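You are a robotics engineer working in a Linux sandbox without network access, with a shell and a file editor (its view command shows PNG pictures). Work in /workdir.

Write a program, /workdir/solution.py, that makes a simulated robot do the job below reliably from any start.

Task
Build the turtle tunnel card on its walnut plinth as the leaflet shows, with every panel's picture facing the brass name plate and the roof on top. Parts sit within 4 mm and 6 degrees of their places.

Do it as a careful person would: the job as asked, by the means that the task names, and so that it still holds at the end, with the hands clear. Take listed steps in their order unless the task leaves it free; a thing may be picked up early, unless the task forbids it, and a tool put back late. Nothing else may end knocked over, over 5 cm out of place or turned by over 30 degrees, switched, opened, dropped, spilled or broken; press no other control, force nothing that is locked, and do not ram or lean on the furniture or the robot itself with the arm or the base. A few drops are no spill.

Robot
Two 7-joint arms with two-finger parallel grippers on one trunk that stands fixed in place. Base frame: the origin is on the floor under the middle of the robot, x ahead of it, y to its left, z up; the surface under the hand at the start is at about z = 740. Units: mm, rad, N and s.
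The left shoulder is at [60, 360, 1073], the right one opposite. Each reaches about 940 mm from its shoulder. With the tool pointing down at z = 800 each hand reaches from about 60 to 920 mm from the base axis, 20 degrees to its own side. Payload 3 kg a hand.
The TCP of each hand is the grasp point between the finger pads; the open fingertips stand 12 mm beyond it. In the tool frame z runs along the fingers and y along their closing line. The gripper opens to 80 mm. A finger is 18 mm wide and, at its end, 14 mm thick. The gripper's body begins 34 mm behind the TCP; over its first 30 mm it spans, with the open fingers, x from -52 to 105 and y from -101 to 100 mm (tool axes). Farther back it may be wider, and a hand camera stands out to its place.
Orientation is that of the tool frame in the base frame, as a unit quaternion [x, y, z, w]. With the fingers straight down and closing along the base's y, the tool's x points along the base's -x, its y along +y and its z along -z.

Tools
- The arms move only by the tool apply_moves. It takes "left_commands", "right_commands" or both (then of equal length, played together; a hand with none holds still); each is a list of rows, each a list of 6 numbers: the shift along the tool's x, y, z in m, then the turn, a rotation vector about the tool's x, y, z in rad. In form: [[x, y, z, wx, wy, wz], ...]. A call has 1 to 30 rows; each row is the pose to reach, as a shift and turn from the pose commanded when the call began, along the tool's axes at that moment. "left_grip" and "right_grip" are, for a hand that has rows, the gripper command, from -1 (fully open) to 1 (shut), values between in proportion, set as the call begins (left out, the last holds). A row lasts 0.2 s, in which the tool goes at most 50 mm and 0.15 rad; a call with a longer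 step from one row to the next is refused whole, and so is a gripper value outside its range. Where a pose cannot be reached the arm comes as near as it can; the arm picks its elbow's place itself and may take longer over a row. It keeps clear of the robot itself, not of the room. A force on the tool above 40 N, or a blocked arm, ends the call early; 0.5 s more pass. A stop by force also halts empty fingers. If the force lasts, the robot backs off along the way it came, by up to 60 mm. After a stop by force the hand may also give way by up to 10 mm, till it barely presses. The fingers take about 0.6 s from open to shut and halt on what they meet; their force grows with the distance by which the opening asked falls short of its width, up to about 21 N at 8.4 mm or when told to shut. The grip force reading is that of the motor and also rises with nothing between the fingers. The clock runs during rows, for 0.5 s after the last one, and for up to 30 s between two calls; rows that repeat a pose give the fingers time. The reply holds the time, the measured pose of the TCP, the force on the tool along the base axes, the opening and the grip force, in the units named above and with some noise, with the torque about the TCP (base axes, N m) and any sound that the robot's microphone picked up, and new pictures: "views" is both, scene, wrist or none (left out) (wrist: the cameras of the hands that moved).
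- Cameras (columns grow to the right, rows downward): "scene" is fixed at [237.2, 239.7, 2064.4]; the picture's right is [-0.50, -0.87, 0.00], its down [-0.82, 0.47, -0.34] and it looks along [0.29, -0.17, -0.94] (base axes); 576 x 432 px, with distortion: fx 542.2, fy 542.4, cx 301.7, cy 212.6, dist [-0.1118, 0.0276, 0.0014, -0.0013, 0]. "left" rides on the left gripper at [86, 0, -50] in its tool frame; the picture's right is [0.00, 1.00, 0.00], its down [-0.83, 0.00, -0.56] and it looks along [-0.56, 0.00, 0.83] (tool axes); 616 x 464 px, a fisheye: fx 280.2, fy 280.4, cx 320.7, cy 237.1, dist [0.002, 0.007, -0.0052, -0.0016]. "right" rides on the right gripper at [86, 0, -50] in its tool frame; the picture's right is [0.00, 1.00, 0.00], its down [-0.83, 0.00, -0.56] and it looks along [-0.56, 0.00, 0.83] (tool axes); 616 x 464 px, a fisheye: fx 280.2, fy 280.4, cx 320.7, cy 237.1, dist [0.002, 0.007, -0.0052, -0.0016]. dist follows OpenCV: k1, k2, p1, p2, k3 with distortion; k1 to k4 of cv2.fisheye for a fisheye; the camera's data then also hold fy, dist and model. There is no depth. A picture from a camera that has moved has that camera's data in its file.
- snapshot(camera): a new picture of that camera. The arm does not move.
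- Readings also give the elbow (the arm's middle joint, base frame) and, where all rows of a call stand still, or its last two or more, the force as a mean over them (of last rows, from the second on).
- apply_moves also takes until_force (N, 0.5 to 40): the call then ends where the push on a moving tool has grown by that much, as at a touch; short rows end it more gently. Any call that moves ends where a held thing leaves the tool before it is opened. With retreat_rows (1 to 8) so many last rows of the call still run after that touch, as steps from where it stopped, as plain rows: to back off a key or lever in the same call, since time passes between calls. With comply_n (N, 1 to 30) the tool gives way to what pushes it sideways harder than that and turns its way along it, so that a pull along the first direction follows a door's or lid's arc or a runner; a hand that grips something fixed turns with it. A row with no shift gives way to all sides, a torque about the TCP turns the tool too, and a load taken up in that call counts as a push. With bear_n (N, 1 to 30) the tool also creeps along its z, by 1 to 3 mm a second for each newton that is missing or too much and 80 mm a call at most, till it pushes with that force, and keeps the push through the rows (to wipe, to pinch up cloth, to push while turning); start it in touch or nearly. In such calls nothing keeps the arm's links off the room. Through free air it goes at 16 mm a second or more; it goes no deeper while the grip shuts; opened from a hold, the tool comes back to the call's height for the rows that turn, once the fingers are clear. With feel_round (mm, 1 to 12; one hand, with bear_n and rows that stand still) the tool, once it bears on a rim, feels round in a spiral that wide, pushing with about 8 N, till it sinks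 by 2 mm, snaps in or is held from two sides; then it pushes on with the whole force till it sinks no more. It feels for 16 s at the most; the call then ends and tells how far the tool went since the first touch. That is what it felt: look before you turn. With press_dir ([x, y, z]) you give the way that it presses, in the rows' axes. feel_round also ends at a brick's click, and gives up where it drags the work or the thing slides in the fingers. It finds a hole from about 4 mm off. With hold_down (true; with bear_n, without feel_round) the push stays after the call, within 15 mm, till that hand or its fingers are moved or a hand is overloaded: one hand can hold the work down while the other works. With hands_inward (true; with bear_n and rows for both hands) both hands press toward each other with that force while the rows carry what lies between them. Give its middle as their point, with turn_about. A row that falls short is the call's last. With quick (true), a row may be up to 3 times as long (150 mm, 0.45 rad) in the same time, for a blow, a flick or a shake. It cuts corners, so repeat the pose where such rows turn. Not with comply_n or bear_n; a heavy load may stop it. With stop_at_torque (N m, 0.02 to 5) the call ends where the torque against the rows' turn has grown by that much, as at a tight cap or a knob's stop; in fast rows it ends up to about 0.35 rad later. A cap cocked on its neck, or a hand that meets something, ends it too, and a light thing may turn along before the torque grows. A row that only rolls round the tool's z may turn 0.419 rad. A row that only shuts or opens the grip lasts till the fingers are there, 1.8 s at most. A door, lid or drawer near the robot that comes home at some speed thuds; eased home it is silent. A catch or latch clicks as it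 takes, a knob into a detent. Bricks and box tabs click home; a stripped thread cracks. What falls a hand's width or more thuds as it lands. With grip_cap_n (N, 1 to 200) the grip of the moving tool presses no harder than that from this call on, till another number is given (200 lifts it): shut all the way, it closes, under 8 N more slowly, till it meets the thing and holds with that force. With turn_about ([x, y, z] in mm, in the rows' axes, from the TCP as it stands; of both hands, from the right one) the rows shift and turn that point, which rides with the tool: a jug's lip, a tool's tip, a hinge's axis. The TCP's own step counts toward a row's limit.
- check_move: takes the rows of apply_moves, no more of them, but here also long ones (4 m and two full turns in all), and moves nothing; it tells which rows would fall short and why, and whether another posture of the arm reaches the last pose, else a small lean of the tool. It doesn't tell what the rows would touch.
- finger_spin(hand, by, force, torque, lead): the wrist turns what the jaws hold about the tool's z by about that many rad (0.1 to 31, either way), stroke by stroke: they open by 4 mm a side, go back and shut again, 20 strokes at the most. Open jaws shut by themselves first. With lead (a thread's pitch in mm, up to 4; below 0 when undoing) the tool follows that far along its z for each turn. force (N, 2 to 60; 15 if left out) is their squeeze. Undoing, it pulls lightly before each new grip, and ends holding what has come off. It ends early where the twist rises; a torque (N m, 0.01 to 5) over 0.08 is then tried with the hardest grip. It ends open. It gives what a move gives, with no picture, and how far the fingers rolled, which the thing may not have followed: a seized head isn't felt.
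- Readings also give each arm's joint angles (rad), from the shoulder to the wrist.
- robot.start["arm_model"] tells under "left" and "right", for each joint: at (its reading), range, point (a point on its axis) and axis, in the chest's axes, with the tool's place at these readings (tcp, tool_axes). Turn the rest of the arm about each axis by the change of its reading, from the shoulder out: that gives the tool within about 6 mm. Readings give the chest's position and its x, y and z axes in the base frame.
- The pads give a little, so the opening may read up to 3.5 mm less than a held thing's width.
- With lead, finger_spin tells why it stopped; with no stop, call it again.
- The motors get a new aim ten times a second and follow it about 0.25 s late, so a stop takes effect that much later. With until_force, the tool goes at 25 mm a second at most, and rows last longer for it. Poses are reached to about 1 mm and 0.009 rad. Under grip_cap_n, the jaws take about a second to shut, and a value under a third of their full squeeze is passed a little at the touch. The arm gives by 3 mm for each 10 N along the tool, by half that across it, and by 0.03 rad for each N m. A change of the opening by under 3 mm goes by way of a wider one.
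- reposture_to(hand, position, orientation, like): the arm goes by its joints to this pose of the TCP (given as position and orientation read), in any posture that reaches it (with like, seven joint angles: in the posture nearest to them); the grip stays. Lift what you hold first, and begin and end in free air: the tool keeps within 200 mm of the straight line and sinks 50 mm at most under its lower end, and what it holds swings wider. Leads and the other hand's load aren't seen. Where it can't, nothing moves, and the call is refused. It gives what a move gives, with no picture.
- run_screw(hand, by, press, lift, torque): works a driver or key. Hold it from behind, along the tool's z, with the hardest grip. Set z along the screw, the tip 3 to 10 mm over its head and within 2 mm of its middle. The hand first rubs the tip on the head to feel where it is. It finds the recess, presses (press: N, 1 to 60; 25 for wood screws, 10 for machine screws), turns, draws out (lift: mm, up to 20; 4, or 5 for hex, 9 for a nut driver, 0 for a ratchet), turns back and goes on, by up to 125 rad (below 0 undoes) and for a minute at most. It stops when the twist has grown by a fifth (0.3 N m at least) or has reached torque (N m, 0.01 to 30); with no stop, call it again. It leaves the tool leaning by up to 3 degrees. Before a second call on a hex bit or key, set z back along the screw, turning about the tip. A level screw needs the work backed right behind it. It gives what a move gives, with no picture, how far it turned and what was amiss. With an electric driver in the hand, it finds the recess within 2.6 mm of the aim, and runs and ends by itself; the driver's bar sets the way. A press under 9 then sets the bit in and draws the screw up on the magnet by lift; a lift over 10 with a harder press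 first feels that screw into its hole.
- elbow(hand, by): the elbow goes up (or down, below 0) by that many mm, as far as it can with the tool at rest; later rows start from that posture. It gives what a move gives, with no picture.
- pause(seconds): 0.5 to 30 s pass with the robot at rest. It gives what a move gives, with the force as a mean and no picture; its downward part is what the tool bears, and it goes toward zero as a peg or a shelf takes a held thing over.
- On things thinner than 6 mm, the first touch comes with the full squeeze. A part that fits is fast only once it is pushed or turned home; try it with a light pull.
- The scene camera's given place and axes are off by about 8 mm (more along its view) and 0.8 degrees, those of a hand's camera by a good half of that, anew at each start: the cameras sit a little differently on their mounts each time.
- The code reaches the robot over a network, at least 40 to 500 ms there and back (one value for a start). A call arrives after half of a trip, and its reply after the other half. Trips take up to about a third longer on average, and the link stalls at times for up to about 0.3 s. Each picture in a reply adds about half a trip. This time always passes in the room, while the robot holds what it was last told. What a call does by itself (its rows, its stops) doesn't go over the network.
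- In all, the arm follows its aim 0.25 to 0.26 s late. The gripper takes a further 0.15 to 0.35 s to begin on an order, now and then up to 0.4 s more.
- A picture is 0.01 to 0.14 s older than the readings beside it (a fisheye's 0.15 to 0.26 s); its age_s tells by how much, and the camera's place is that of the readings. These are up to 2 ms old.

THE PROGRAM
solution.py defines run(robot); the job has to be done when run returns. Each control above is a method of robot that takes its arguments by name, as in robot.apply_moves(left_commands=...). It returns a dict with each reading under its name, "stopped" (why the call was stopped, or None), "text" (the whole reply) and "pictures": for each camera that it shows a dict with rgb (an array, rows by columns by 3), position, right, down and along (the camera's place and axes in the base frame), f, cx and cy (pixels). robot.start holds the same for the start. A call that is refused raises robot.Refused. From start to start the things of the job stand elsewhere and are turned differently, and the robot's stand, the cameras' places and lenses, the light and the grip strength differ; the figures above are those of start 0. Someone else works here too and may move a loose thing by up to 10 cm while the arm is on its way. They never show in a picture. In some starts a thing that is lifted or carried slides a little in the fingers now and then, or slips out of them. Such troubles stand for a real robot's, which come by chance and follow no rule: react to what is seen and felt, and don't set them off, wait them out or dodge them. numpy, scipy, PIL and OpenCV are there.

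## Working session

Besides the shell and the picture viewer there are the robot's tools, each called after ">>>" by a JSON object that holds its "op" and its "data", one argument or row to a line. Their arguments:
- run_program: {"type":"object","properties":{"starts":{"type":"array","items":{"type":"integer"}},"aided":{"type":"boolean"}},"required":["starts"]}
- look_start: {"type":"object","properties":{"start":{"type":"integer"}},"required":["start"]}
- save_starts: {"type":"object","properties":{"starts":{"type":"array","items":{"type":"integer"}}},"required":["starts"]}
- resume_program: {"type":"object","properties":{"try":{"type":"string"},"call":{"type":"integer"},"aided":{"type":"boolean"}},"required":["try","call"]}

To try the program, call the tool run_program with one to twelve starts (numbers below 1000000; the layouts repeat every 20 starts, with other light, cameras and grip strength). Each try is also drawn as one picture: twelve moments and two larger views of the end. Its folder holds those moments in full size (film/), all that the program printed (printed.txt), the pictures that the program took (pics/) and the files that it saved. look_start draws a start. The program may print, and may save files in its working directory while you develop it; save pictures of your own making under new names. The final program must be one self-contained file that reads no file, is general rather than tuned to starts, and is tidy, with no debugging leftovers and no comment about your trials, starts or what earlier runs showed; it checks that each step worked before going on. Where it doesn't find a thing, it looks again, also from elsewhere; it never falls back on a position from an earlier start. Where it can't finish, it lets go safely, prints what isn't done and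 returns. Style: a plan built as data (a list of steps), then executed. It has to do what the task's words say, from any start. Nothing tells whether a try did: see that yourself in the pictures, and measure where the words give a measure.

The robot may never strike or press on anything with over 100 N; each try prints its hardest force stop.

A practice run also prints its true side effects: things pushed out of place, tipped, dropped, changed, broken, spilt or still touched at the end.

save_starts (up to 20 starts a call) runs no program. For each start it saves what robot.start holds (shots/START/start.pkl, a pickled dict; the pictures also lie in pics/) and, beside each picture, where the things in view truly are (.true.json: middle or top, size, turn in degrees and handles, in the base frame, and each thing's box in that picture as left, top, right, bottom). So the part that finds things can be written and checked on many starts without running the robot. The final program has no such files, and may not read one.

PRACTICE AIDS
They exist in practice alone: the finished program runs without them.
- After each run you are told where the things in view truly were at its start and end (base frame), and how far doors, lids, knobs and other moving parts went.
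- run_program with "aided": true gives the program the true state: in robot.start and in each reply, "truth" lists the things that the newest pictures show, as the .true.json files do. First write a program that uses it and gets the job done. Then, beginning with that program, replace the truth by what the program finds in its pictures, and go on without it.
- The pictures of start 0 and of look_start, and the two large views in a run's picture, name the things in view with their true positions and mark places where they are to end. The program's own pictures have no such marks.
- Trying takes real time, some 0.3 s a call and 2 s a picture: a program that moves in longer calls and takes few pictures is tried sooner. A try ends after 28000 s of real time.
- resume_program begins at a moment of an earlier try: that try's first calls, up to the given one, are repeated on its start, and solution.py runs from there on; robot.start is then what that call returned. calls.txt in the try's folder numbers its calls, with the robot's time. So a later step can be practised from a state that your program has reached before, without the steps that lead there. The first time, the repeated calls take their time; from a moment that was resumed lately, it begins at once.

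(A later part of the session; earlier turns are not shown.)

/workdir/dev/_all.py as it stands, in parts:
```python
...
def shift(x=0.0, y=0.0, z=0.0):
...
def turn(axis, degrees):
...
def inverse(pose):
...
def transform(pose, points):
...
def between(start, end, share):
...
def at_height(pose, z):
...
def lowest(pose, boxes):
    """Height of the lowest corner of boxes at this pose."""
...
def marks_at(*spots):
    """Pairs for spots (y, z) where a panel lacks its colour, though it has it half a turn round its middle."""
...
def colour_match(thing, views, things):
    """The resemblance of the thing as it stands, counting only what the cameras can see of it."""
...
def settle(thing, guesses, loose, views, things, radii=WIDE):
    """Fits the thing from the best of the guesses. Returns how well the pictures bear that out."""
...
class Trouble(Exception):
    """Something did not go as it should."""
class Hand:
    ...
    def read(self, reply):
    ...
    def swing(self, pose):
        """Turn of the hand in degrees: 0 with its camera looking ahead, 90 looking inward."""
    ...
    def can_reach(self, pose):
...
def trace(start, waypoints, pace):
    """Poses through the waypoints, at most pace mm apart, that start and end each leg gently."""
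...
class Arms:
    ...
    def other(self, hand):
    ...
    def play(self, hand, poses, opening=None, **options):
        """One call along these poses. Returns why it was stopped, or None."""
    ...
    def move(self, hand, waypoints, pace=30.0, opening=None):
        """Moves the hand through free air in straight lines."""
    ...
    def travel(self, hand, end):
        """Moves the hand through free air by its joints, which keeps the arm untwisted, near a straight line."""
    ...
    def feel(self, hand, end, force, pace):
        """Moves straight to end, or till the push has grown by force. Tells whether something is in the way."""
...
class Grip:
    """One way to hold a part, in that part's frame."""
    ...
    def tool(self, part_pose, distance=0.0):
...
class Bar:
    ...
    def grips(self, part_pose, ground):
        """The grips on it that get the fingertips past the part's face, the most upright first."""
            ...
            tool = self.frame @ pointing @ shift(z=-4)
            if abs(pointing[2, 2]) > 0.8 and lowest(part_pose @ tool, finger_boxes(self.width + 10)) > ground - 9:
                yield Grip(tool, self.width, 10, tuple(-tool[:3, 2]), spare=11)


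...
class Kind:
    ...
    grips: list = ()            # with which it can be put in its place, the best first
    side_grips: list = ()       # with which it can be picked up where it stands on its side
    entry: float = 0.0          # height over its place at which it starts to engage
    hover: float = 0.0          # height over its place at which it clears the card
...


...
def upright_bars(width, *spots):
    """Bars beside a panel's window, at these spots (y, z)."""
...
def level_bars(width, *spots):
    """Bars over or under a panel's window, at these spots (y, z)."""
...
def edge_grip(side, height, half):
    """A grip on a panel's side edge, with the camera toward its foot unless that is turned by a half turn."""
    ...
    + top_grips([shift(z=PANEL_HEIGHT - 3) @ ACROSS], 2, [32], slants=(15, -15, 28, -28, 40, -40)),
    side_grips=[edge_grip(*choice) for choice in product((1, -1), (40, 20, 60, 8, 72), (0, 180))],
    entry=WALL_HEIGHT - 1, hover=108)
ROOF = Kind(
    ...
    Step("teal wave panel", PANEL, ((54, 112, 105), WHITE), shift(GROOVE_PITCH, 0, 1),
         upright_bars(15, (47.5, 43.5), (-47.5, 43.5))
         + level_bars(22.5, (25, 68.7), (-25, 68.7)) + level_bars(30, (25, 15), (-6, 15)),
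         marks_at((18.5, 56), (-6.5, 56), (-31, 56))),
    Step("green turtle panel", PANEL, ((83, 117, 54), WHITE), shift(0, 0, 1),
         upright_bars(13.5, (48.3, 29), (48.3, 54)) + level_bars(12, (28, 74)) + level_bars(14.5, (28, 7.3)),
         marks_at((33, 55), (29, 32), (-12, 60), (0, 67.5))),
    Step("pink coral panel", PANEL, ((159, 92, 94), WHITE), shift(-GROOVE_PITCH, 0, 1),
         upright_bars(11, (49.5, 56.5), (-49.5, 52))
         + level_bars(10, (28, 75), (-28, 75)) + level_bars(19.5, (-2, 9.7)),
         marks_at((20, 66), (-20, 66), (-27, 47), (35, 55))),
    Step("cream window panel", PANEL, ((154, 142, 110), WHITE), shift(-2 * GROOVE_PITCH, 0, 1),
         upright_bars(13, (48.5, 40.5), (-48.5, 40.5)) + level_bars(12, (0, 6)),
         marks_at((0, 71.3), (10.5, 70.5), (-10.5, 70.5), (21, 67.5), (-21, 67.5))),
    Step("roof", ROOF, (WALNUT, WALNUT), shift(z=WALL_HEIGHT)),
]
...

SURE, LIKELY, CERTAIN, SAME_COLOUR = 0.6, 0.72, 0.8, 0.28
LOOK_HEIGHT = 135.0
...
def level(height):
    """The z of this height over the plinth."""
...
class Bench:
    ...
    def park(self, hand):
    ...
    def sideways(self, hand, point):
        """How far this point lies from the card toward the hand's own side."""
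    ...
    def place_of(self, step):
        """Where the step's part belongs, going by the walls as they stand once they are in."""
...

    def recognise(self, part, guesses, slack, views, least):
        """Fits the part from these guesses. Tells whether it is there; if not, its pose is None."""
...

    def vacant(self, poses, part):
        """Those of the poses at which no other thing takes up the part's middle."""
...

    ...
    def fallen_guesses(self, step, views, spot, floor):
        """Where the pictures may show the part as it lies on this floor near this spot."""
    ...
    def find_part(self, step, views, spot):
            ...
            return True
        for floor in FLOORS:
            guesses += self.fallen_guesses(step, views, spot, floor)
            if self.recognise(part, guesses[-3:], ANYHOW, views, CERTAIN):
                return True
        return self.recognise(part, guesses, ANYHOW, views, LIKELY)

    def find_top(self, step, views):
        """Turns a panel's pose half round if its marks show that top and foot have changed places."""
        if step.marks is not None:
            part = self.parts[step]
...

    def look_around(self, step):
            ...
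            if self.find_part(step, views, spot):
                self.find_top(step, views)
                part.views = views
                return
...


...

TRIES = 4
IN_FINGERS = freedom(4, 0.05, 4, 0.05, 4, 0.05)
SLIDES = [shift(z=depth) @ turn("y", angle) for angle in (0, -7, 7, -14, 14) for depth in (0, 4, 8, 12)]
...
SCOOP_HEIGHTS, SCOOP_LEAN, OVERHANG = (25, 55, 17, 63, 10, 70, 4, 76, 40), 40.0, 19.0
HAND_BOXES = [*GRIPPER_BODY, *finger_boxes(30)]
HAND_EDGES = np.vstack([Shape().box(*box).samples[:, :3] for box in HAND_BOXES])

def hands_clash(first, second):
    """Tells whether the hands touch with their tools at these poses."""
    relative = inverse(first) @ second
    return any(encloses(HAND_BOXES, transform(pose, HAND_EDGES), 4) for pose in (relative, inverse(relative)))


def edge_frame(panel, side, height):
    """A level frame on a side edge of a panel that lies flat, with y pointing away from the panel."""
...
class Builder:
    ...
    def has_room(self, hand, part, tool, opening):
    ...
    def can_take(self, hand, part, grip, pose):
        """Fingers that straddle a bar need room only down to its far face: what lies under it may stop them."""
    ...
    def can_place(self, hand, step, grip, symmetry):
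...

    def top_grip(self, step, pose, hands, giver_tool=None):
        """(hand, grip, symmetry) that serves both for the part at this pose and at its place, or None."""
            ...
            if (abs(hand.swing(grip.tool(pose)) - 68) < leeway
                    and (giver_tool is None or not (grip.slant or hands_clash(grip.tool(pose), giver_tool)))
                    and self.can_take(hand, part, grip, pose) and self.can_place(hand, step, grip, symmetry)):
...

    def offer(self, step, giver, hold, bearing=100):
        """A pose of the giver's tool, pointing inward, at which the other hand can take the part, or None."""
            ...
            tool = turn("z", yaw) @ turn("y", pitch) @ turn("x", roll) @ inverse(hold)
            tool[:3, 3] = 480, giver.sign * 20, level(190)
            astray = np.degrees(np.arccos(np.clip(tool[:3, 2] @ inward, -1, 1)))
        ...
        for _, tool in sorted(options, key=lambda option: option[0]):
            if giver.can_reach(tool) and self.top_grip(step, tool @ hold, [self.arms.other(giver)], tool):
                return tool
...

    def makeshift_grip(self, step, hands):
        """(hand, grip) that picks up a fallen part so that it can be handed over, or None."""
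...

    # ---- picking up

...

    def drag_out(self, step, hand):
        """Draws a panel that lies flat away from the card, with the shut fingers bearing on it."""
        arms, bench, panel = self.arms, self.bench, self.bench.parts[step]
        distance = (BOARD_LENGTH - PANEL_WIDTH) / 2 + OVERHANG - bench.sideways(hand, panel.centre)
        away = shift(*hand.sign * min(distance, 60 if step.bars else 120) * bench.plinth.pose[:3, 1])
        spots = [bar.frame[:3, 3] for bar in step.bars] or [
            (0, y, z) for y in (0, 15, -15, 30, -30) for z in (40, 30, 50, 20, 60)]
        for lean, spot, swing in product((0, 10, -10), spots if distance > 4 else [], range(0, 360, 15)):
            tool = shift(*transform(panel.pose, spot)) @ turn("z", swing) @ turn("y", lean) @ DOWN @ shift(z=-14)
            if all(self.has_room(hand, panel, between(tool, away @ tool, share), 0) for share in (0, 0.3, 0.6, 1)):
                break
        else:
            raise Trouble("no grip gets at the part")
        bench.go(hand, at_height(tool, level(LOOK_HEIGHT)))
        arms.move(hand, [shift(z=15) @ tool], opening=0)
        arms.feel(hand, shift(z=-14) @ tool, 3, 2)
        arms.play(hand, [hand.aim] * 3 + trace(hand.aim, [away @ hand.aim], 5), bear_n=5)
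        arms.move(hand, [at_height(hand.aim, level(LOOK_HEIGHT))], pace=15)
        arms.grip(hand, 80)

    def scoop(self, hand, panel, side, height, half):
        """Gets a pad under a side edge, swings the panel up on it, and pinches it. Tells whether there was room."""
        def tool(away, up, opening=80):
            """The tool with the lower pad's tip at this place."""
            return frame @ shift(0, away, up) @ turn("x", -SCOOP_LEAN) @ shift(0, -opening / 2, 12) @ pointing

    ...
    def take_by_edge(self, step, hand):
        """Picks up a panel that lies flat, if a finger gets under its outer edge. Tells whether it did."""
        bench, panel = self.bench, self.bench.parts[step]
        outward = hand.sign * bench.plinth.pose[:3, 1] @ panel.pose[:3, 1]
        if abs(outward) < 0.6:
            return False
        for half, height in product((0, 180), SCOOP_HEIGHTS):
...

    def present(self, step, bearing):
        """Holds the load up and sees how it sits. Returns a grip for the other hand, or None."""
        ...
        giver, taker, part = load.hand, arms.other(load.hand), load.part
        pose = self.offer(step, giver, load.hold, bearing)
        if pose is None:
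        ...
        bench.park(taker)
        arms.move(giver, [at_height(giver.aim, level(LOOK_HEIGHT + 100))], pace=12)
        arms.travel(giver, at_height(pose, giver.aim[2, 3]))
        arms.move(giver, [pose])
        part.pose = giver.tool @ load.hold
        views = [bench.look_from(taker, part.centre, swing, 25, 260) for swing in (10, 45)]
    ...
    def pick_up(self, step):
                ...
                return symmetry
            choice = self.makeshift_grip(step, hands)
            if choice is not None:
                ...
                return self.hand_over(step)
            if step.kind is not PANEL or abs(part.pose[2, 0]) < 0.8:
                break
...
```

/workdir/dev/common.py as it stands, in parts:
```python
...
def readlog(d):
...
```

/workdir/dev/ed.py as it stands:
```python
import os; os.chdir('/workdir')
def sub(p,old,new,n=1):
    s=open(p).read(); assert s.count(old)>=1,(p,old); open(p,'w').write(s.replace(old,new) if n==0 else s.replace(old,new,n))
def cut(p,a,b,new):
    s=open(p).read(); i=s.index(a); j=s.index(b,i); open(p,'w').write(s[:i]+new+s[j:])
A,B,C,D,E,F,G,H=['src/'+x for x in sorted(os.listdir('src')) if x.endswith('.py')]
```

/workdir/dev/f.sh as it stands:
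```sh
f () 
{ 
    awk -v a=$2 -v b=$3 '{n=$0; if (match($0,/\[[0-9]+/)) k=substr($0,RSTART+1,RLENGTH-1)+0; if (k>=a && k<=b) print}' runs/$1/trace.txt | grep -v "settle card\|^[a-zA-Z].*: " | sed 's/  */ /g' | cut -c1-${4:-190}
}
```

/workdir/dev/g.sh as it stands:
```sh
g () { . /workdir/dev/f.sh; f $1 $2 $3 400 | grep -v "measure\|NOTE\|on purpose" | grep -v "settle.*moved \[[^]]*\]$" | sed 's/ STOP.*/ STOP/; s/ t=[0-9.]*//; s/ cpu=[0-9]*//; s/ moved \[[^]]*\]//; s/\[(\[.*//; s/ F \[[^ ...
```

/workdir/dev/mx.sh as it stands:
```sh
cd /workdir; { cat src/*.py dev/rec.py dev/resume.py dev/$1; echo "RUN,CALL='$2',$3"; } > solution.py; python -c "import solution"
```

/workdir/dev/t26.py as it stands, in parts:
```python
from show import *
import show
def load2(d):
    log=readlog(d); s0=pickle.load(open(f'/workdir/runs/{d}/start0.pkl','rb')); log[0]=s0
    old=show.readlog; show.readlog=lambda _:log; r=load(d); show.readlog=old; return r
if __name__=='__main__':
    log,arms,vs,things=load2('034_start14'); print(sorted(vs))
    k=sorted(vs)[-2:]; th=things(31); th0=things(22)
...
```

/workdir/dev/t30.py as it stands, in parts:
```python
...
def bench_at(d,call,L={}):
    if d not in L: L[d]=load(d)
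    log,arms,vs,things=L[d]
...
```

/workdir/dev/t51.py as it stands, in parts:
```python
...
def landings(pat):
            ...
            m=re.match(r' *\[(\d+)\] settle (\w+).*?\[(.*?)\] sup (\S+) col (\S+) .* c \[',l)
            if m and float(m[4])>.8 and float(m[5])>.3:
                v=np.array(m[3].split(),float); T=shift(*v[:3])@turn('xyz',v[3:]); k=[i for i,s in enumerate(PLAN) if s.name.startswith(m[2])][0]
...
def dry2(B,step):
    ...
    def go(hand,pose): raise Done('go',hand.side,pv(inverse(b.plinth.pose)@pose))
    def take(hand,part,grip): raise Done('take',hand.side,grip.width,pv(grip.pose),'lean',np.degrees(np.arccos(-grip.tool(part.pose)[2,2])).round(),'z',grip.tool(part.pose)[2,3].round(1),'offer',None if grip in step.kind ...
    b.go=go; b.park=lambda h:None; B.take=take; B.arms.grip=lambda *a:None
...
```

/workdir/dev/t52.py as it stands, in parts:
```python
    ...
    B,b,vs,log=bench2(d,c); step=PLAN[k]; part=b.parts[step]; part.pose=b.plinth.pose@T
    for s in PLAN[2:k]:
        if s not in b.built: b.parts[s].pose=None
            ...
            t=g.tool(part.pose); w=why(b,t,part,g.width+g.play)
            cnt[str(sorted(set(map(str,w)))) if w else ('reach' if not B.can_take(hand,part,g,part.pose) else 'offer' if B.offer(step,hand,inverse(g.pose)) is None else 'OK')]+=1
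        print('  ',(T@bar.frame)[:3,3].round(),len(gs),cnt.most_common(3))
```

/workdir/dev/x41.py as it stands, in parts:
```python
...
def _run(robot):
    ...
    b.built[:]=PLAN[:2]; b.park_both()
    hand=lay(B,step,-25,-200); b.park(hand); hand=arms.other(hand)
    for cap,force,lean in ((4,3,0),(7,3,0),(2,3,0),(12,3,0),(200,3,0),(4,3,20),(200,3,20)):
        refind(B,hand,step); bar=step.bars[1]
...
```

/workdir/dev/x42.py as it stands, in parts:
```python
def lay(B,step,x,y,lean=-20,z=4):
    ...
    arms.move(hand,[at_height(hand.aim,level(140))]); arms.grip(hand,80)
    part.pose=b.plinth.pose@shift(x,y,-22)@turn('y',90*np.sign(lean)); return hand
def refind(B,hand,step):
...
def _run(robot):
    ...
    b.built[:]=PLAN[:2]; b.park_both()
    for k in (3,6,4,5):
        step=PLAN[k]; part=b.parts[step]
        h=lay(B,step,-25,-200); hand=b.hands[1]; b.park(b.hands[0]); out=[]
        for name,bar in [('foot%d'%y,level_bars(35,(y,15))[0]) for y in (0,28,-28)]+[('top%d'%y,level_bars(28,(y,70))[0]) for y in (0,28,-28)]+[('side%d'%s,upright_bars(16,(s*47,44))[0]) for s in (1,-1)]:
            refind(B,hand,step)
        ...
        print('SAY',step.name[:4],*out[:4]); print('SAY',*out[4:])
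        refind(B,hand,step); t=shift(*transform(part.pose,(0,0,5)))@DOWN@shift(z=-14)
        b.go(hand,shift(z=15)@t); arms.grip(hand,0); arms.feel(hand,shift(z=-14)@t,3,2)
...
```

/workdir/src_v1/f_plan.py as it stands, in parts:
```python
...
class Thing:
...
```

```bash
cd /workdir; . dev/f.sh; f 064_start13 130 322 150 | grep "settle\|==" | sed 's/ moved.* c \[/ c [/' | cut -c1-140 | head -14; cd dev; python sh3.py 064_start13:160:cream 064_start13:215:cream 064_start13:321:green
```

```text
== cream window panel [130 t=376.4 cpu=5] right [ 0. 0. 75.5 180. 0. -90. ] 22
 [138] settle cream wind [ 85.06 -232.61 -22.77 0.03 -5.72 -0.44] sup 0.97 col 0.58 moved [0.86 1.12]
 [153] settle cream wind [ -29.35 -202.03 -14.34 -176.88 -84.36 173.9 ] sup 0.99 col 0.78 c [568.62 -70.25 754.67] [([568.0, -70.0, 
 [166] settle cream wind [ -32.73 -202.06 -14.73 -175.81 -84.74 172.37] sup 0.99 col 0.80 c [565.23 -69.97 754.55] [([564.0, -71.0, 
 [179] settle cream wind [ -30.87 -201.48 -13.5 -175.81 -83.87 173.73] sup 0.99 col 0.76 c [567.1 -70.33 755.18] [([566.0, -70.0, 757
 [192] settle cream wind [ -30.46 -201.07 -12.82 -176.74 -83.53 175.01] sup 0.99 col 0.76 c [567.54 -70.17 755.62] [([567.0, -70.0, 7
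 [205] settle cream wind [ -30.85 -201.09 -13.37 -174.6 -83.61 173. ] sup 0.99 col 0.76 c [567.13 -70.29 755.13] [([567.0, -70.0, 75
 [218] settle cream wind [ -30.1 -200.99 -13.25 -175.89 -83.78 174.1 ] sup 1.00 col 0.75 c [567.87 -70.05 755.37] [([567.0, -70.0, 7
 [231] settle cream wind [ -30.39 -201.35 -13.19 -175.31 -83.64 173.57] sup 1.00 col 0.75 c [567.6 -70.44 755.34] [([567.0, -70.0, 7
 [244] settle cream wind [ -29.49 -200.16 -13.21 -174.41 -83.75 172.34] sup 0.99 col 0.76 c [568.49 -69.03 755.39] [([568.0, -69.0, 
 [257] settle cream wind [ -30.68 -201.87 -13.46 -175.79 -83.75 174.05] sup 0.99 col 0.77 c [567.3 -70.97 755.13] [([567.0, -71.0, 75
== green turtle panel [264 t=615.4 cpu=9] left [ 0. 0. 75.5 180. 0. 90. ] 22
 [272] settle green turt [ 86.99 230.46 -23.8 -0. -3.9 -0.13] sup 0.73 col 0.63 moved [1.08 0.2 ]
 [290] settle green turt [ -27.77 -197.43 -21.73 -87.8 -88.14 87.92] sup 0.95 col 0.62 c [569.94 -67.78 751.26] [([569.0, -68.0, 753
```

View /tmp/m.png

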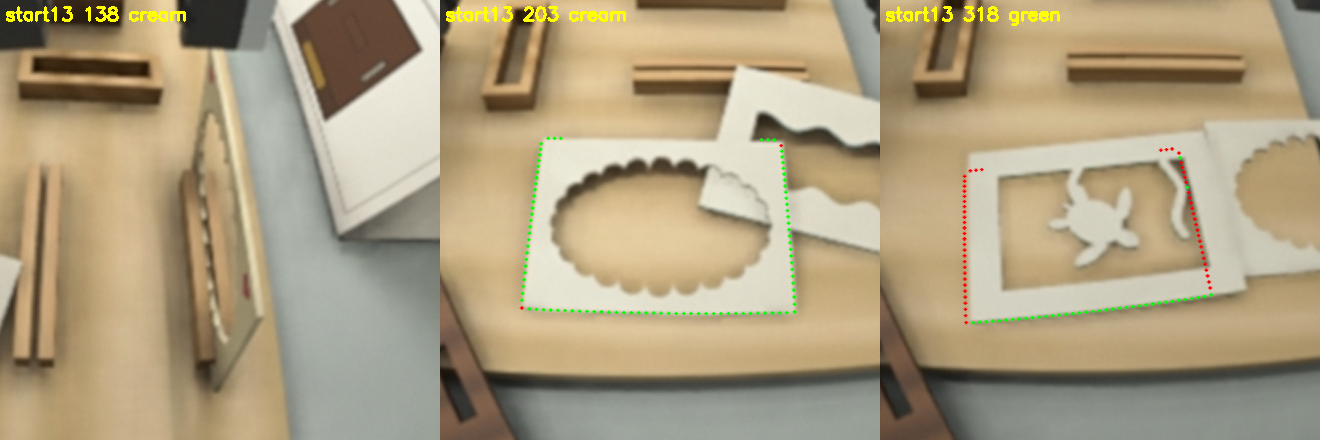

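```bash
cd /workdir; python - <<'E'
s=open('dev/x42.py').read()
s=s.replace("for k in (3,6,4,5):","for k,x,y,z in ((6,-25,-200,4),(5,-165,130,-7),(4,-165,270,-7)):").replace("h=lay(B,step,-25,-200); hand=b.hands[1]; b.park(b.hands[0]); out=[]","hand=lay(B,step,x,y,z=z); out=[]").replace("shift(x,y,-22)","shift(x,y,z-26)")
s=s[:s.index("        refind(B,hand,step); t=shift")]+"        b.park(hand)\n"
s=s.replace("(s*47,44)","(s*45,41 if k==6 else 44 if k==4 else 52)").replace("upright_bars(16,","upright_bars(20 if k!=4 else 16,").replace("(s*45,","(s*(45 if k!=4 else 47),")
open('dev/x42.py','w').write(s)
E
dev/mx.sh x42.py 060_start13 87
```

```text
(no output)
```

>>> {"op": "resume_program", "data": {
  "try": "060_start13",
  "call": 87,
  "aided": true
}}

```text
start 13: the program ran to its end; ended at 814 s after 346 calls; force stops 0; side effects: none; picture: runs/065_start13/film.png
truly, at the start (base frame, mm): grooved side wall middle [672.0, 254.0, 805.0], turned -90.0 degrees; grooved side wall middle [672.0, 6.0, 805.0], turned 90.0 degrees; cream window panel middle [719.0, -102.0, 791.0], turned -90.0 degrees; pink coral panel middle [540.0, 362.0, 791.0], turned -90.0 degrees; green turtle panel middle [720.0, 362.0, 791.0], turned -90.0 degrees; teal wave panel middle [650.0, -102.0, 791.0], turned -90.0 degrees; blue bubble panel middle [630.0, 362.0, 791.0], turned -90.0 degrees; walnut roof middle [464.0, 61.0, 761.0], turned 121.0 degrees; walnut plinth middle [629.0, 130.0, 763.0], turned -90.0 degrees; tunnel card leaflet middle [892.0, 130.0, 873.0], turned -90.0 degrees; tunnel card board middle [627.0, 130.0, 752.0], turned -90.0 degrees
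truly, at the end (base frame, mm): grooved side wall middle [637.0, 187.0, 813.0], turned -90.0 degrees; grooved side wall middle [638.0, 73.0, 813.0], turned 90.0 degrees; cream window panel middle [572.0, -70.0, 752.0], turned -90.0 degrees; pink coral panel middle [430.0, 262.0, 741.0], turned -90.0 degrees; green turtle panel middle [437.0, 396.0, 741.0], turned -91.0 degrees; teal wave panel middle [649.0, -102.0, 791.0], turned -90.0 degrees; blue bubble panel middle [629.0, 362.0, 791.0], turned -90.0 degrees; walnut roof middle [464.0, 61.0, 761.0], turned 121.0 degrees
SAY crea foot0 none foot28 none foot-28 none top0 z763.4 w18.1
SAY top28 z765.3 w0.1 top-28 z765.4 w0.0 side1 z768.3 w0.0 side-1 z763.6 w18.7
SAY pink foot0 z752.4 w20.2 foot28 z754.3 w0.0 foot-28 z752.1 w31.8 top0 z752.5 w18.0
SAY top28 z754.4 w0.0 top-28 z752.5 w18.0 side1 z754.6 w0.0 side-1 z754.4 w0.3
SAY gree foot0 z754.2 w0.0 foot28 z754.3 w0.0 foot-28 z754.0 w0.0 top0 z754.5 w0.2
SAY top28 z754.5 w0.2 top-28 z754.3 w0.1 side1 z754.5 w0.0 side-1 z754.0 w0.1
```

```bash
cd /workdir; . dev/g.sh; for a in "060_start12 113 192" "060_start13 150 213" "060_start15 107 240"; do echo "-- $a"; g $a; done; . dev/f.sh;  f 060_start12 500 533 150 | grep "settle"; cd dev; python sh3.py 060_start12:140:blue 060_start12:178:blue 060_start12:503:cream 060_start12:340:green
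```

```text
-- 060_start12 113 192
SAY drop blue u=0.62 [113] 
 [138] settle blue bubbl [ -1.94 36.58 -20.82 0.66 -0.25 90.12] sup 0.42 col 0.08 c [637.08 66.44 793.66] 
 [138] settle blue bubbl [-31.58 83.54 36.76 90.06 -32.48 90.21] sup 0.48 col 0.13 c [647.04 113.73 811.21] 
 [138] settle blue bubbl [105.23 37.05 -31.57 -7.49 -74.77 -85.59] sup 0.39 col 0.32 c [746.08 105.49 753.32] 
 [138] settle blue bubbl [ 5.38 200.66 48.04 96.5 -27.67 -92.31] sup 0.38 col 0.45 c [604.37 230.25 818.52] 
 [138] settle blue bubbl [ 68.53 7.95 84.7 -169.97 -88.4 170.14] sup 0.53 col 0.37 c [667.06 37.83 858.09] 
 [138] settle blue bubbl [ 33.99 7.9 94.32 130.44 -87.57 -128.42] sup 0.54 col 0.39 c [632.54 36.56 867.71] 
 [138] settle blue bubbl [ 33.99 7.9 94.32 130.44 -87.57 -128.42] sup 0.54 col 0.39 c [632.54 36.56 867.71] 
 [146] settle blue bubbl [ 14.39 228.59 -4.75 174.1 -77.58 -177.16] sup 0.99 col 0.98 c [614.19 260.84 761.17] 
 [150] left at [624.9 298.7 796.1] w 79.8 STOP
 [157] left at [611.6 266.3 843.6] w 0.1 
 [158] left at [611.6 266.3 843.7] w 0.1 
 [158] TROUBLE the fingers did not get hold of the part
 [180] settle blue bubbl [ 10.69 210.35 -5.64 171.53 -78.3 -176.22] sup 0.98 col 0.98 c [609.23 243.77 760.82] 
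 [184] left at [642.2 278.7 796.1] w 80.0 STOP
 [191] left at [629.8 246.8 844.1] w 0.0 
 [192] left at [629.8 246.8 844.2] w 0.0 
 [192] TROUBLE the fingers did not get hold of the part
-- 060_start13 150 213
 [165] settle blue bubbl [ -7.78 271.5 -9.49 177.88 -80.3 -178.17] sup 1.00 col 0.93 c [590.98 401.52 756.7 ] 
 [169] left at [623.6 440.1 786.5] w 79.6 
 [176] left at [615.3 407. 836.7] w 1.7 
 [177] left at [615.3 407.2 836.8] w 1.7 
 [184] right at [ 372.8 -91.9 1127.1] w 79.7 STOP
 [192] left at [613.3 417.8 848. ] w 1.1 STOP
 [213] settle blue bubbl [ -7.74 269.27 -9.26 180. -79.73 177.32] sup 1.00 col 0.92 c [592.68 401. 756.54] 
 [213] TROUBLE no grip gets at the part
-- 060_start15 107 240
SAY drop blue u=0.37 [107] 
 [134] settle blue bubbl [ 10.35 159.7 -5.65 170.58 -78.79 -179.01] sup 1.00 col 0.97 c [709.02 96.03 761.07] 
 [136] left at [698.6 97.5 788.2] w 0.1 
 [137] left at [699.4 97.1 774.2] w 0.1 STOP
 [138] left at [699.5 204.6 773.3] w 0.1 
 [157] settle blue bubbl [ 15.53 232.49 -3.46 -179.89 -76.07 179.98] sup 0.98 col 0.97 c [714.29 162.52 761.3 ] 
 [162] left at [720.7 200.6 796.2] w 79.4 STOP
 [169] left at [709.3 167.1 843.6] w 0.0 
 [170] left at [709.3 167. 843.6] w 0.0 
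 [170] TROUBLE the fingers did not get hold of the part
 [194] settle blue bubbl [ 10.15 213.02 -5.13 176.51 -77.94 -178.25] sup 0.99 col 0.99 c [708.84 144.45 760.92] 
 [196] left at [698.8 144.8 787.3] w 0.0 
 [197] left at [699. 144.7 774.2] w 0.0 STOP
 [198] left at [699.3 203.4 773.7] w 0.0 
 [217] settle blue bubbl [ 10.73 264.72 -4.86 179.54 -77.29 179.91] sup 0.99 col 0.97 c [709.49 195.44 760.73] 
 [221] left at [727.6 232.9 788.2] w 80.0 
 [228] left at [716.1 199.2 837.7] w 2.0 
 [229] left at [716. 199.5 838. ] w 2.0 
 [240] settle blue bubbl [-256.76 35.59 176.79 -3.59 -0.29 -0.07] sup 0.98 col 0.68 c [480.06 -30.8 991.11] 
 [504] settle cream wind [ 83.47 -235.89 -23.12 0.01 3.68 0.1 ] sup 0.89 col 0.44 moved [3.7 3.69]
 [522] settle cream wind [ 83.53 -236.28 -23.11 0.02 3.86 0.13] sup 0.89 col 0.43 moved [0.87 0.19]
 [530] settle cream wind [ 83.89 -236.3 -23.28 0.02 3.83 -0.02] sup 0.96 col 0.52 moved [0.4 0.15]
```

View /tmp/m.png

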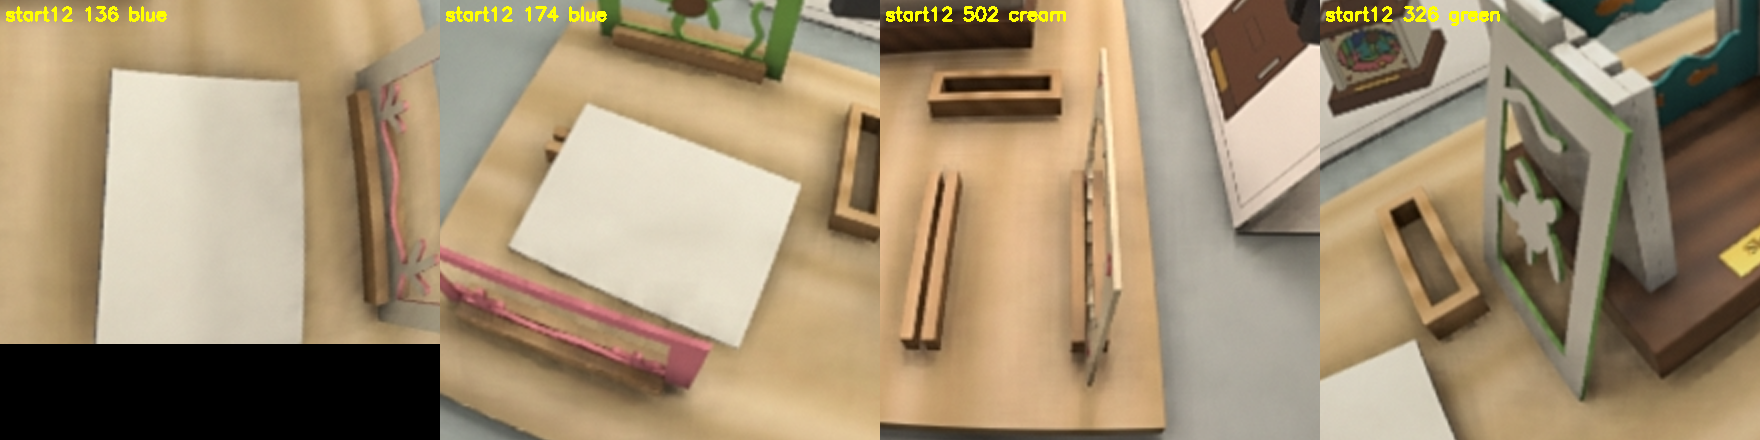

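```bash
cd /workdir/dev; cat > t53.py <<'E'
from t51 import *
log=readlog('060_start13')
for i in range(178,188):
    n,k,r=log[i]
    if n!='snapshot': print(i,n,k.get('hand'),np.round(k.get('position',[0])),r['right_position'],r['right_elbow'],r['right_joint angles'],r['left_position'],(r['stopped'] or '')[:60])
B,b,vs,log=bench2('060_start12',504); step=PLAN[6]; part=b.parts[step]; part.pose=b.plinth.pose@shift(83.47,-235.89,-23.12)@turn('y',3.68)
print([(t.name[:4],None if t.pose is None else transform(inverse(b.plinth.pose),t.centre).round()) for t in b.things])
h=b.hands[1]
for g in step.kind.grips[:2]:
    t=g.tool(part.pose); print(why(b,t,part,24),h.swing(t),B.can_take(h,part,g,part.pose),B.can_place(h,step,g,np.eye(4)),why(b,b.place_of(step)@g.pose,part,2))
E
python t53.py | sed 's/  */ /g'; ls ../runs/060_start13/film | head -20
```

```text
178 apply_moves None [0] [479.8, -240.5, 1019.2] [57.4, -361.9, 1401.3] [0.283, -0.267, -0.007, 2.506, 0.002, 0.904, 0.276] [614.3, 406.6, 1009.7] 
179 reposture_to left [ 598. 358. 1009.] [479.8, -240.3, 1019.2] [57.4, -361.9, 1401.3] [0.283, -0.267, -0.007, 2.506, 0.002, 0.904, 0.276] [597.7, 358.2, 1009.3] 
180 reposture_to left [ 581. 310. 1009.] [479.7, -240.5, 1019.2] [57.4, -361.9, 1401.3] [0.283, -0.267, -0.007, 2.506, 0.002, 0.904, 0.276] [580.3, 309.9, 1009.8] 
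181 reposture_to left [ 547. 213. 1009.] [479.7, -240.4, 1019.2] [57.4, -361.9, 1401.3] [0.283, -0.267, -0.007, 2.506, 0.003, 0.904, 0.276] [547.1, 212.6, 1009.5] 
182 reposture_to left [ 480. 20. 1009.] [479.7, -240.3, 1019.2] [57.4, -361.9, 1401.3] [0.283, -0.267, -0.007, 2.506, 0.003, 0.904, 0.276] [480.0, 19.8, 1009.8] 
183 apply_moves None [0] [479.8, -240.3, 1019.2] [57.4, -361.9, 1401.3] [0.283, -0.267, -0.007, 2.506, 0.002, 0.904, 0.276] [480.4, 20.8, 964.1] 
184 reposture_to right [ 372. -91. 1128.] [372.8, -91.9, 1127.1] [-47.3, -442.5, 1368.5] [0.681, -0.686, 0.03, 2.702, 0.019, 0.696, 0.524] [480.1, 20.7, 964.3] stopped (right hand): the arm was blocked (forearm on someth
185 reposture_to right [ 480. -240. 1019.] [480.0, -240.5, 1019.0] [55.9, -360.7, 1400.7] [0.276, -0.265, -0.002, 2.506, 0.005, 0.904, 0.271] [480.1, 20.8, 964.3] 
186 apply_moves None [0] [479.6, -240.1, 1019.1] [54.7, -359.5, 1401.6] [0.278, -0.267, 0.0, 2.508, 0.003, 0.902, 0.274] [479.4, 20.3, 979.4] 
187 reposture_to left [548. 214. 979.] [479.8, -239.9, 1019.0] [54.7, -359.5, 1401.6] [0.278, -0.267, 0.0, 2.508, 0.003, 0.901, 0.274] [547.5, 213.7, 979.4] 
[('plin', array([ -7., -0., -12.])), ('left', array([ 0., 57., 41.])), ('righ', array([ 0., -57., 41.])), ('blue', array([-29., 214., -14.])), ('teal', array([18., -0., 41.])), ('gree', array([-17., 83., 29.])), ('pink', array([-120., 164., 132.])), ('crea', array([ 86., -236., 17.])), ('roof', array([-154., -279., -23.]))]
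[] 90.00621107599352 True True []
[] -89.99378892400645 True False []
00_0s.png
01_39s.png
02_103s.png
03_149s.png
04_233s.png
05_358s.png
06_443s.png
07_617s.png
08_865s.png
09_1111s.png
10_1330s.png
11_1542s.png
```

```bash
cd /workdir/dev; cat > e63.py <<'E'
from ed import *
cut(F,'upright_bars(15, (47.5','\n         marks_at((18.5','''upright_bars(18, (46, 46), (-46, 46))
         + level_bars(22, (25, 69), (-25, 69)) + level_bars(34, (25, 17), (-25, 17)),''')
cut(F,'upright_bars(13.5','\n         marks_at((33','upright_bars(13, (48.5, 41)) + level_bars(19, (31.5, 70.5)),')
cut(F,'upright_bars(11, (49.5','\n         marks_at((20','upright_bars(11, (-49.5, 47)) + level_bars(19, (-28, 70.5)) + level_bars(21, (8, 10.5), (-10, 10.5)),')
cut(F,'upright_bars(13, (48.5, 40.5)','\n         marks_at((0, 71.3','''upright_bars(20, (45, 40.5), (-45, 40.5))
         + level_bars(19, (23, 70.5), (-23, 70.5)) + level_bars(20, (23, 10), (-23, 10)),''')
sub(F,'self.width + 10','self.width + 8'); sub(F,'Grip(tool, self.width, 10,','Grip(tool, self.width, 8,')
sub(F,'''    side_grips: list = ()       # with which it can be picked up where it stands on its side
''','')
sub(F,'''    side_grips=[edge_grip(*choice) for choice in product((1, -1), (40, 20, 60, 8, 72), (0, 180))],
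''','')
# search: top and foot are only told apart for a fallen part, which must match well in colour
cut(G,'    def recognise','    def vacant','''    def recognise(self, part, guesses, slack, views, least_support, least_colour=SAME_COLOUR):
        """Fits the part from these guesses. Tells whether it is there; if not, its pose is None."""
        part.slack = slack
        if (settle(part, guesses, slack, views, self.things) < least_support
                or not len(self.vacant(part.pose[None], part))
                or colour_match(part, views, self.things) < least_colour):
            part.pose = None
        return part.pose is not None

''')
cut(G,'        for floor in FLOORS:\n            guesses +=','    def find_top','''        for floor in FLOORS:
            guesses = guesses + self.fallen_guesses(step, views, spot, floor)
            if self.recognise(part, guesses, ANYHOW, views, LIKELY, CLEAR_COLOUR):
                self.find_top(step, views)
                return True
            guesses = []
        return False

''')
sub(G,'''                self.find_top(step, views)
                part.views''','''                part.views''')
sub(G,'SURE, LIKELY, CERTAIN, SAME_COLOUR = 0.6, 0.72, 0.8, 0.28','SURE, LIKELY, CERTAIN = 0.6, 0.72, 0.8\nSAME_COLOUR, CLEAR_COLOUR = 0.28, 0.45')
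# hands
sub(H,'def hands_clash(first, second):\n    """Tells whether the hands touch with their tools at these poses."""','def hands_clash(first, second, margin):\n    """Tells whether the hands come within margin of each other with their tools at these poses."""')
sub(H,'HAND_EDGES), 4)','HAND_EDGES), margin)')
sub(H,'hands, giver_tool=None):','hands, giver_tool=None, margin=3):'); sub(H,'grip.tool(pose), giver_tool)','grip.tool(pose), giver_tool, margin)')
sub(H,'hold, bearing=100):','hold, bearing, margin):'); sub(H,'[self.arms.other(giver)], tool)','[self.arms.other(giver)], tool, margin)')
sub(H,'480, giver.sign * 20, level(190)','560, self.bench.plinth.pose[1, 3] + giver.sign * 20, level(OFFER_HEIGHT)')
sub(H,'self.offer(step, giver, load.hold, bearing)','self.offer(step, giver, load.hold, bearing, 5)')
sub(H,'''        arms.move(giver, [at_height(giver.aim, level(LOOK_HEIGHT + 100))], pace=12)
        arms.travel(giver, at_height(pose, giver.aim[2, 3]))
        arms.move(giver, [pose])
''','''        arms.move(giver, [at_height(giver.aim, pose[2, 3])], pace=12)
        arms.travel(giver, pose)
''')
sub(H,'TRIES = 4\n','TRIES = 6\nOFFER_HEIGHT = 235.0\n')
cut(H,'    def makeshift_grip','    # ---- picking up','''    def bar_grip(self, step, hands):
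        """(hand, grip) that picks up a part that lies flat so that it can be handed over, or None."""
        part = self.bench.parts[step]
        ground = min(level(-PLINTH_HEIGHT), lowest(part.pose, part.shape.boxes))
        for hand, bar in product(hands, sorted(step.bars, key=lambda bar: self.uses[bar])):
            for grip in bar.grips(part.pose, ground):
                if (self.can_take(hand, part, grip, part.pose)
                        and self.offer(step, hand, inverse(grip.pose), 100, 14) is not None):
                    self.uses[bar] += 1
                    return hand, grip
        return None

''')
sub(H,'self.makeshift_grip','self.bar_grip')
cut(H,'    def drag_out','    def scoop','''    def drag_out(self, step, hand):
        """Draws a panel away from the card with the shut fingers bearing on it. One that leans is tipped over."""
        arms, bench, panel = self.arms, self.bench, self.bench.parts[step]
        distance = (BOARD_LENGTH - PANEL_WIDTH) / 2 + OVERHANG - bench.sideways(hand, panel.centre)
        away = shift(*hand.sign * np.clip(distance, 10, 60 if step.bars else 130) * bench.plinth.pose[:3, 1])
        spots = transform(panel.pose, [bar.frame[:3, 3] for bar in step.bars] or FACE_SPOTS)
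        if not lies_flat(panel):
            spots = sorted(transform(panel.pose, panel.shape.samples[::6, :3]), key=lambda spot: -spot[2])[:12]
        for lean, spot, swing in product((0, 10, -10), spots, range(0, 360, 15)):
            tool = shift(*spot) @ turn("z", swing) @ turn("y", lean) @ DOWN @ shift(z=-14)
            if all(self.has_room(hand, panel, between(tool, away @ tool, share), 0) for share in (0, 0.3, 0.6, 1)):
                break
        else:
            raise Trouble("no finger gets at the part")
        bench.go(hand, at_height(tool, level(LOOK_HEIGHT)))
        arms.move(hand, [shift(z=15) @ tool], opening=0)
        arms.feel(hand, shift(z=-14 if lies_flat(panel) else -5) @ tool, 3, 2)
        if lies_flat(panel):
            arms.play(hand, [hand.aim] * 2 + trace(hand.aim, [away @ hand.aim], 5), bear_n=5)
        else:
            arms.feel(hand, shift(z=-1) @ away @ hand.aim, 8, 5)
        arms.move(hand, [at_height(hand.aim, level(LOOK_HEIGHT))], pace=15)
        arms.grip(hand, 80)

''')
cut(H,'        if abs(outward) < 0.6:\n            return False','    def present','''        if abs(outward) < 0.6 or not lies_flat(panel):
            return False
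        for half, height in product((0, 180), SCOOP_HEIGHTS):
            overhang = bench.sideways(hand, edge_frame(panel, np.sign(outward), height)[:3, 3]) - BOARD_LENGTH / 2
            if overhang > OVERHANG - 6 and self.scoop(hand, panel, np.sign(outward), height, half):
                return True
        return False

''')
sub(H,'if a finger gets under its outer edge.',"if its outer edge overhangs the board.")
sub(H,"if step.kind is not PANEL or abs(part.pose[2, 0]) < 0.8:","if step.kind is not PANEL:")
sub(H,'def edge_frame','''def lies_flat(panel):
    return abs(panel.pose[2, 0]) > 0.8


def edge_frame''')
sub(H,'HAND_BOXES =','FACE_SPOTS = [(0, y, z) for y in (0, 15, -15, 30, -30) for z in (40, 30, 50, 20, 60)]\nHAND_BOXES =')
E
python e63.py; sed -i 's/B.offer(step,hand,inverse(grip.pose))/B.offer(step,hand,inverse(grip.pose),100,14)/' t51.py; sed -i 's/B.offer(step,hand,inverse(g.pose))/B.offer(step,hand,inverse(g.pose),100,14)/' t52.py; sed -i 's/float(m\[5\])>.3/float(m[5])>.5/; s/^    for s in PLAN\[2:k\]/    for s in PLAN[2:k]/' t51.py; cd ..; cat src/*.py > solution.py; cd dev; python t51.py '057*' '060*' | sed 's/  */ /g' | cut -c1-140
```

```text
Shell command timed out.
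Tool interaction exceeded 880.0 seconds.
```

```bash

```

```text
(no output)
```

```bash
cd /workdir; pkill -f t51.py; free -m | head -2; grep -c lies_flat src/h_builder.py; cat src/*.py > solution.py; grep -n "L={}\|def load\|def readlog" dev/*.py | head; du -sh runs/060_start12/log.pkl; df -h /workdir | tail -1
```

```text
               total        used        free      shared  buff/cache   available
Mem:            3987         288        3781          13          81        3698
5
dev/common.py:22:def readlog(d):
dev/sh3.py:4:ims=[]; L={}
dev/show.py:2:def load(d):
dev/t26.py:3:def load2(d):
dev/t30.py:2:def bench_at(d,call,L={}):
dev/vis.py:5:def load(n): return pickle.load(open(n,'rb'))
114M	runs/060_start12/log.pkl
/dev/vda        252G  8.8G   73G  11% /
```

```bash
cd /workdir/dev; sed -i 's/    if d not in L: L\[d\]=load(d)/    if d not in L: L.clear(); L[d]=load(d)/' t30.py; (timeout 500 python -u t51.py '060*' 2>&1 | sed -u 's/  */ /g' | cut -c1-140)
```

```text
start12 146 blue [-25. 231. -13.] go left [ -34.39 231.32 134.51 -180. -0. 0.08] 0s
start12 180 blue [-28. 214. -14.] go left [ -38.13 214.51 134.51 -180. -0. -14.92] 0s
start12 245 teal [ 11. -160. 26.] take right 2 [ 0. 0. 75.5 180. 0. -90. ] lean 13.0 z 834.6 offer None 0s
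start12 307 gree [-15. 60. 92.] take left 13 [ 3.8 49.06 39.88 8. -73.64 -0. ] lean 7.0 z 871.1 offer [-172. -88.36 -120. ] 6s
start12 386 pink [-116. 166. -17.] take left 11 [ 3.73 -49.5 45.56 0. -68.83 0. ] lean 1.0 z 758.6 offer [ -0. -86.83 80. ] 0s
start13 125 blue [-47. 219. -17.] go left [ -37.56 219.22 136.07 -180. -0. -14.97] 0s
start13 145 blue [-48. 266. -17.] go left [ -37.67 266.2 136.07 -180. -0. -14.97] 0s
start13 253 teal [ -27. -232. -17.] take right 18 [ 3.78 46. 44.69 0. -70.85 0. ] lean 10.0 z 759.3 offer [ 0. -88.85 -60. ] 2s
start13 344 gree [-36. 229. -9.] take left 13 [ 3.68 48.5 39.44 0. -67. 0. ] lean 20.0 z 767.9 offer [ 0. -85. 80.] 0s
start13 441 pink [-122. 140. -23.] go left [-172.51 140.66 136.05 180. 0.01 179.99] 33s
start13 527 crea [ 16. -191. -8.] take right 20 [ 3.9 -45.56 39.78 -8. -79.53 0. ] lean 12.0 z 769.5 offer [172. -82.47 120. ] 15s
start13 537 crea [-124. 132. -22.] take right 20 [ 3.95 -23.61 10. 90. 0. -98.83] lean 10.0 z 754.6 offer [ 90. -0. -178.83] 50s
start13 537 crea [-35. 228. -9.] take left 20 [ 3.82 45.56 39.45 8. -74.56 -0. ] lean 11.0 z 770.4 offer [-172. -87.44 -100. ] 15s
start13 546 crea [ 17. -191. -7.] take right 20 [ 3.9 -45.56 39.78 -8. -79.54 0. ] lean 12.0 z 770.0 offer [172. -82.46 120. ] 12s
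start13 546 crea [ -80. -270. -24.] go right [ -35.47 -270.56 136.04 180. 0.01 179.95] 23s
start13 572 crea [ 17. -191. -8.] take right 20 [ 3.9 -45.56 39.8 -8. -79.83 0. ] lean 13.0 z 769.0 offer [172. -82.17 120. ] 15s
start13 572 crea [ -80. -270. -25.] go right [ -34.93 -270.89 136.03 179.99 0.01 179.99] 22s
start14 138 blue [-45. 239. -13.] go left [ -29.94 239.23 134.84 -179.99 0. 29.83] 1s
start14 161 blue [-31. 287. -15.] go left [-18.97 324.76 39.06 140. -11.77 0.53] 0s
start14 259 teal [ -32. -130. -11.] take right 18 [ 3.77 -46.56 44.79 -8. -72.14 0. ] lean 11.0 z 767.7 offer [172. -89.86 120. ] 7s
start14 480 crea [ 16. -198. -14.] take right 20 [ 3.9 -45.56 39.78 -8. -79.57 0. ] lean 10.0 z 769.9 offer [172. -82.43 120. ] 3s
start15 134 blue [-28. 166. -13.] go left [-38.17 167.05 134.61 180. -0. 0.16] 0s
start15 157 blue [-23. 232. -13.] go left [-33. 232.42 134.61 180. -0. 30.24] 0s
start15 194 blue [-29. 214. -13.] go left [-38.73 214.58 134.61 180. -0. -14.78] 0s
start15 217 blue [-28. 265. -14.] go left [-28.3 265.11 134.61 180. -0. 30.19] 0s
start15 310 teal [ 10. -176. 26.] take right 2 [ 0. 0. 75.5 180. 0. -90. ] lean 11.0 z 835.5 offer None 0s
start15 374 gree [ 16. 175. -9.] take left 13 [ 3.9 49.06 40.31 8. -79.96 -0. ] lean 14.0 z 768.3 offer [-172. -82.04 -120. ] 13s
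start15 475 pink [-106. 145. -16.] take left 21 [ 3.79 9.17 9.94 82. -0. -72.87] lean 12.0 z 763.9 offer [ 99.25 -5.22 -13.66] 28s
start15 615 crea [ -54. -222. -16.] take right 20 [ 3.77 -45. 39.15 0. -70.28 0. ] lean 21.0 z 766.7 offer [ -0. -88.28 -80. ] 18s
```

```bash
cd /workdir/dev; sed -i 's/inverse(grip.pose), 100, 14)/inverse(grip.pose), 100, 9)/' ../src/h_builder.py; sed -i 's/100,14)/100,9)/' t51.py t52.py; cd ..; cat src/*.py > solution.py; cd dev; (timeout 300 python -u t51.py '060_start13' '060_start15' 2>&1 | grep -v blue | sed -u 's/  */ /g' | cut -c1-140); timeout 200 python t52.py 060_start13:441 | sed 's/  */ /g; s/["'"'"'\\]//g' | cut -c1-170
```

```text
start13 253 teal [ -27. -232. -17.] take right 18 [ 3.95 46. 45.36 0. -80.85 0. ] lean 0.0 z 759.4 offer [-118.74 -70.42 34.47] 0s
start13 344 gree [-36. 229. -9.] take left 13 [ 3.68 48.5 39.44 0. -67. 0. ] lean 20.0 z 767.9 offer [ 0. -85. 80.] 0s
start13 441 pink [-122. 140. -23.] take left 21 [ 3.93 8.75 10.5 90. -0. -79.2 ] lean 10.0 z 754.1 offer [ 90. 0. -19.2] 8s
start13 527 crea [ 16. -191. -8.] take right 20 [ 3.93 -45. 39.77 0. -79.53 0. ] lean 10.0 z 769.5 offer [-115.39 -71.02 30.92] 6s
start13 537 crea [-124. 132. -22.] take left 20 [ 3.94 45. 39.8 0. -79.97 0. ] lean 10.0 z 756.0 offer [-180. -82.03 -100. ] 1s
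start13 537 crea [-35. 228. -9.] take left 20 [ 3.98 45. 40.12 0. -84.56 0. ] lean 3.0 z 770.5 offer [ -0. -84.56 60. ] 2s
start13 546 crea [ 17. -191. -7.] take right 20 [ 3.93 -45. 39.77 0. -79.54 0. ] lean 10.0 z 770.0 offer [-115.42 -71.01 30.95] 3s
start13 546 crea [ -80. -270. -24.] take right 20 [-4. 23.01 10. 90. 0. 89.92] lean 0.0 z 753.0 offer [ 90. 0. -170.08] 8s
start13 572 crea [ 17. -191. -8.] take right 20 [ 3.94 -45. 39.79 0. -79.83 0. ] lean 10.0 z 769.1 offer [-116.17 -70.89 31.74] 6s
start13 572 crea [ -80. -270. -25.] take right 20 [-4. 23. 10. 90. 0. 90.03] lean 0.0 z 752.4 offer [ 90. 0. -169.97] 7s
start15 310 teal [ 10. -176. 26.] take right 2 [ 0. 0. 75.5 180. 0. -90. ] lean 11.0 z 835.5 offer None 0s
start15 374 gree [ 16. 175. -9.] take left 13 [ 3.94 48.5 40.3 0. -79.96 0. ] lean 10.0 z 768.4 offer [116.51 -70.83 -32.1 ] 3s
start15 475 pink [-106. 145. -16.] take left 19 [ 3.99 -28.2 70.5 90. -0. -92.87] lean 10.0 z 758.7 offer [ 90. -0. -12.87] 12s
start15 615 crea [ -54. -222. -16.] take right 20 [ 3.94 -45. 39.82 0. -80.28 0. ] lean 12.0 z 766.9 offer [180. -81.72 100. ] 7s
060_start13:441 [-117.47 100.26 -22.94 91.22 -89.19 -174. ]
 [-172. 141. -24.] 2 [(offer, 2)]
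 [-154. 167. -23.] 2 [(offer, 2)]
 [-111. 112. -23.] 6 [(offer, 4), (OK, 2)]
 [-129. 109. -23.] 6 [(offer, 6)]
```

```bash
cd /workdir/dev; cat > t54.py <<'E'
from t51 import *
B,b,vs,log=bench2('060_start13',441); step=PLAN[5]; part=b.parts[step]
for giver in b.hands:
  taker=B.arms.other(giver)
  for half in (0,180):
    g=step.bars[0].frame@turn('z',half)@DOWN@shift(z=-4); hold=inverse(g)
    for yaw in range(0,360,20):
        tool=turn('z',yaw)@g; tool[:3,3]=560,b.plinth.pose[1,3]+giver.sign*20,level(235)
        if -giver.sign*tool[1,2]>.9:
            pose=tool@hold; c=collections.Counter()
            for gr in step.kind.grips:
                t=gr.tool(pose)
                c['slant' if gr.slant else 'place' if not B.can_place(taker,step,gr,np.eye(4)) else 'swing%d'%(taker.swing(t)//20*20) if abs(taker.swing(t)-68)>158 else 'clash' if hands_clash(t,tool,9) else 'take' if not B.can_take(taker,part,gr,pose) else 'OK']+=1
            print(giver.side,half,yaw,giver.can_reach(tool),dict(c))
E
timeout 200 python t54.py
```

```text
left 0 80 True {'clash': 14, 'place': 26, 'slant': 12}
left 0 100 False {'clash': 14, 'place': 26, 'slant': 12}
left 180 80 True {'clash': 14, 'place': 26, 'slant': 12}
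left 180 100 True {'clash': 14, 'place': 26, 'slant': 12}
right 0 260 False {'place': 20, 'clash': 20, 'slant': 12}
right 0 280 False {'place': 20, 'clash': 20, 'slant': 12}
right 180 260 True {'place': 20, 'clash': 20, 'slant': 12}
right 180 280 True {'place': 20, 'clash': 20, 'slant': 12}
```

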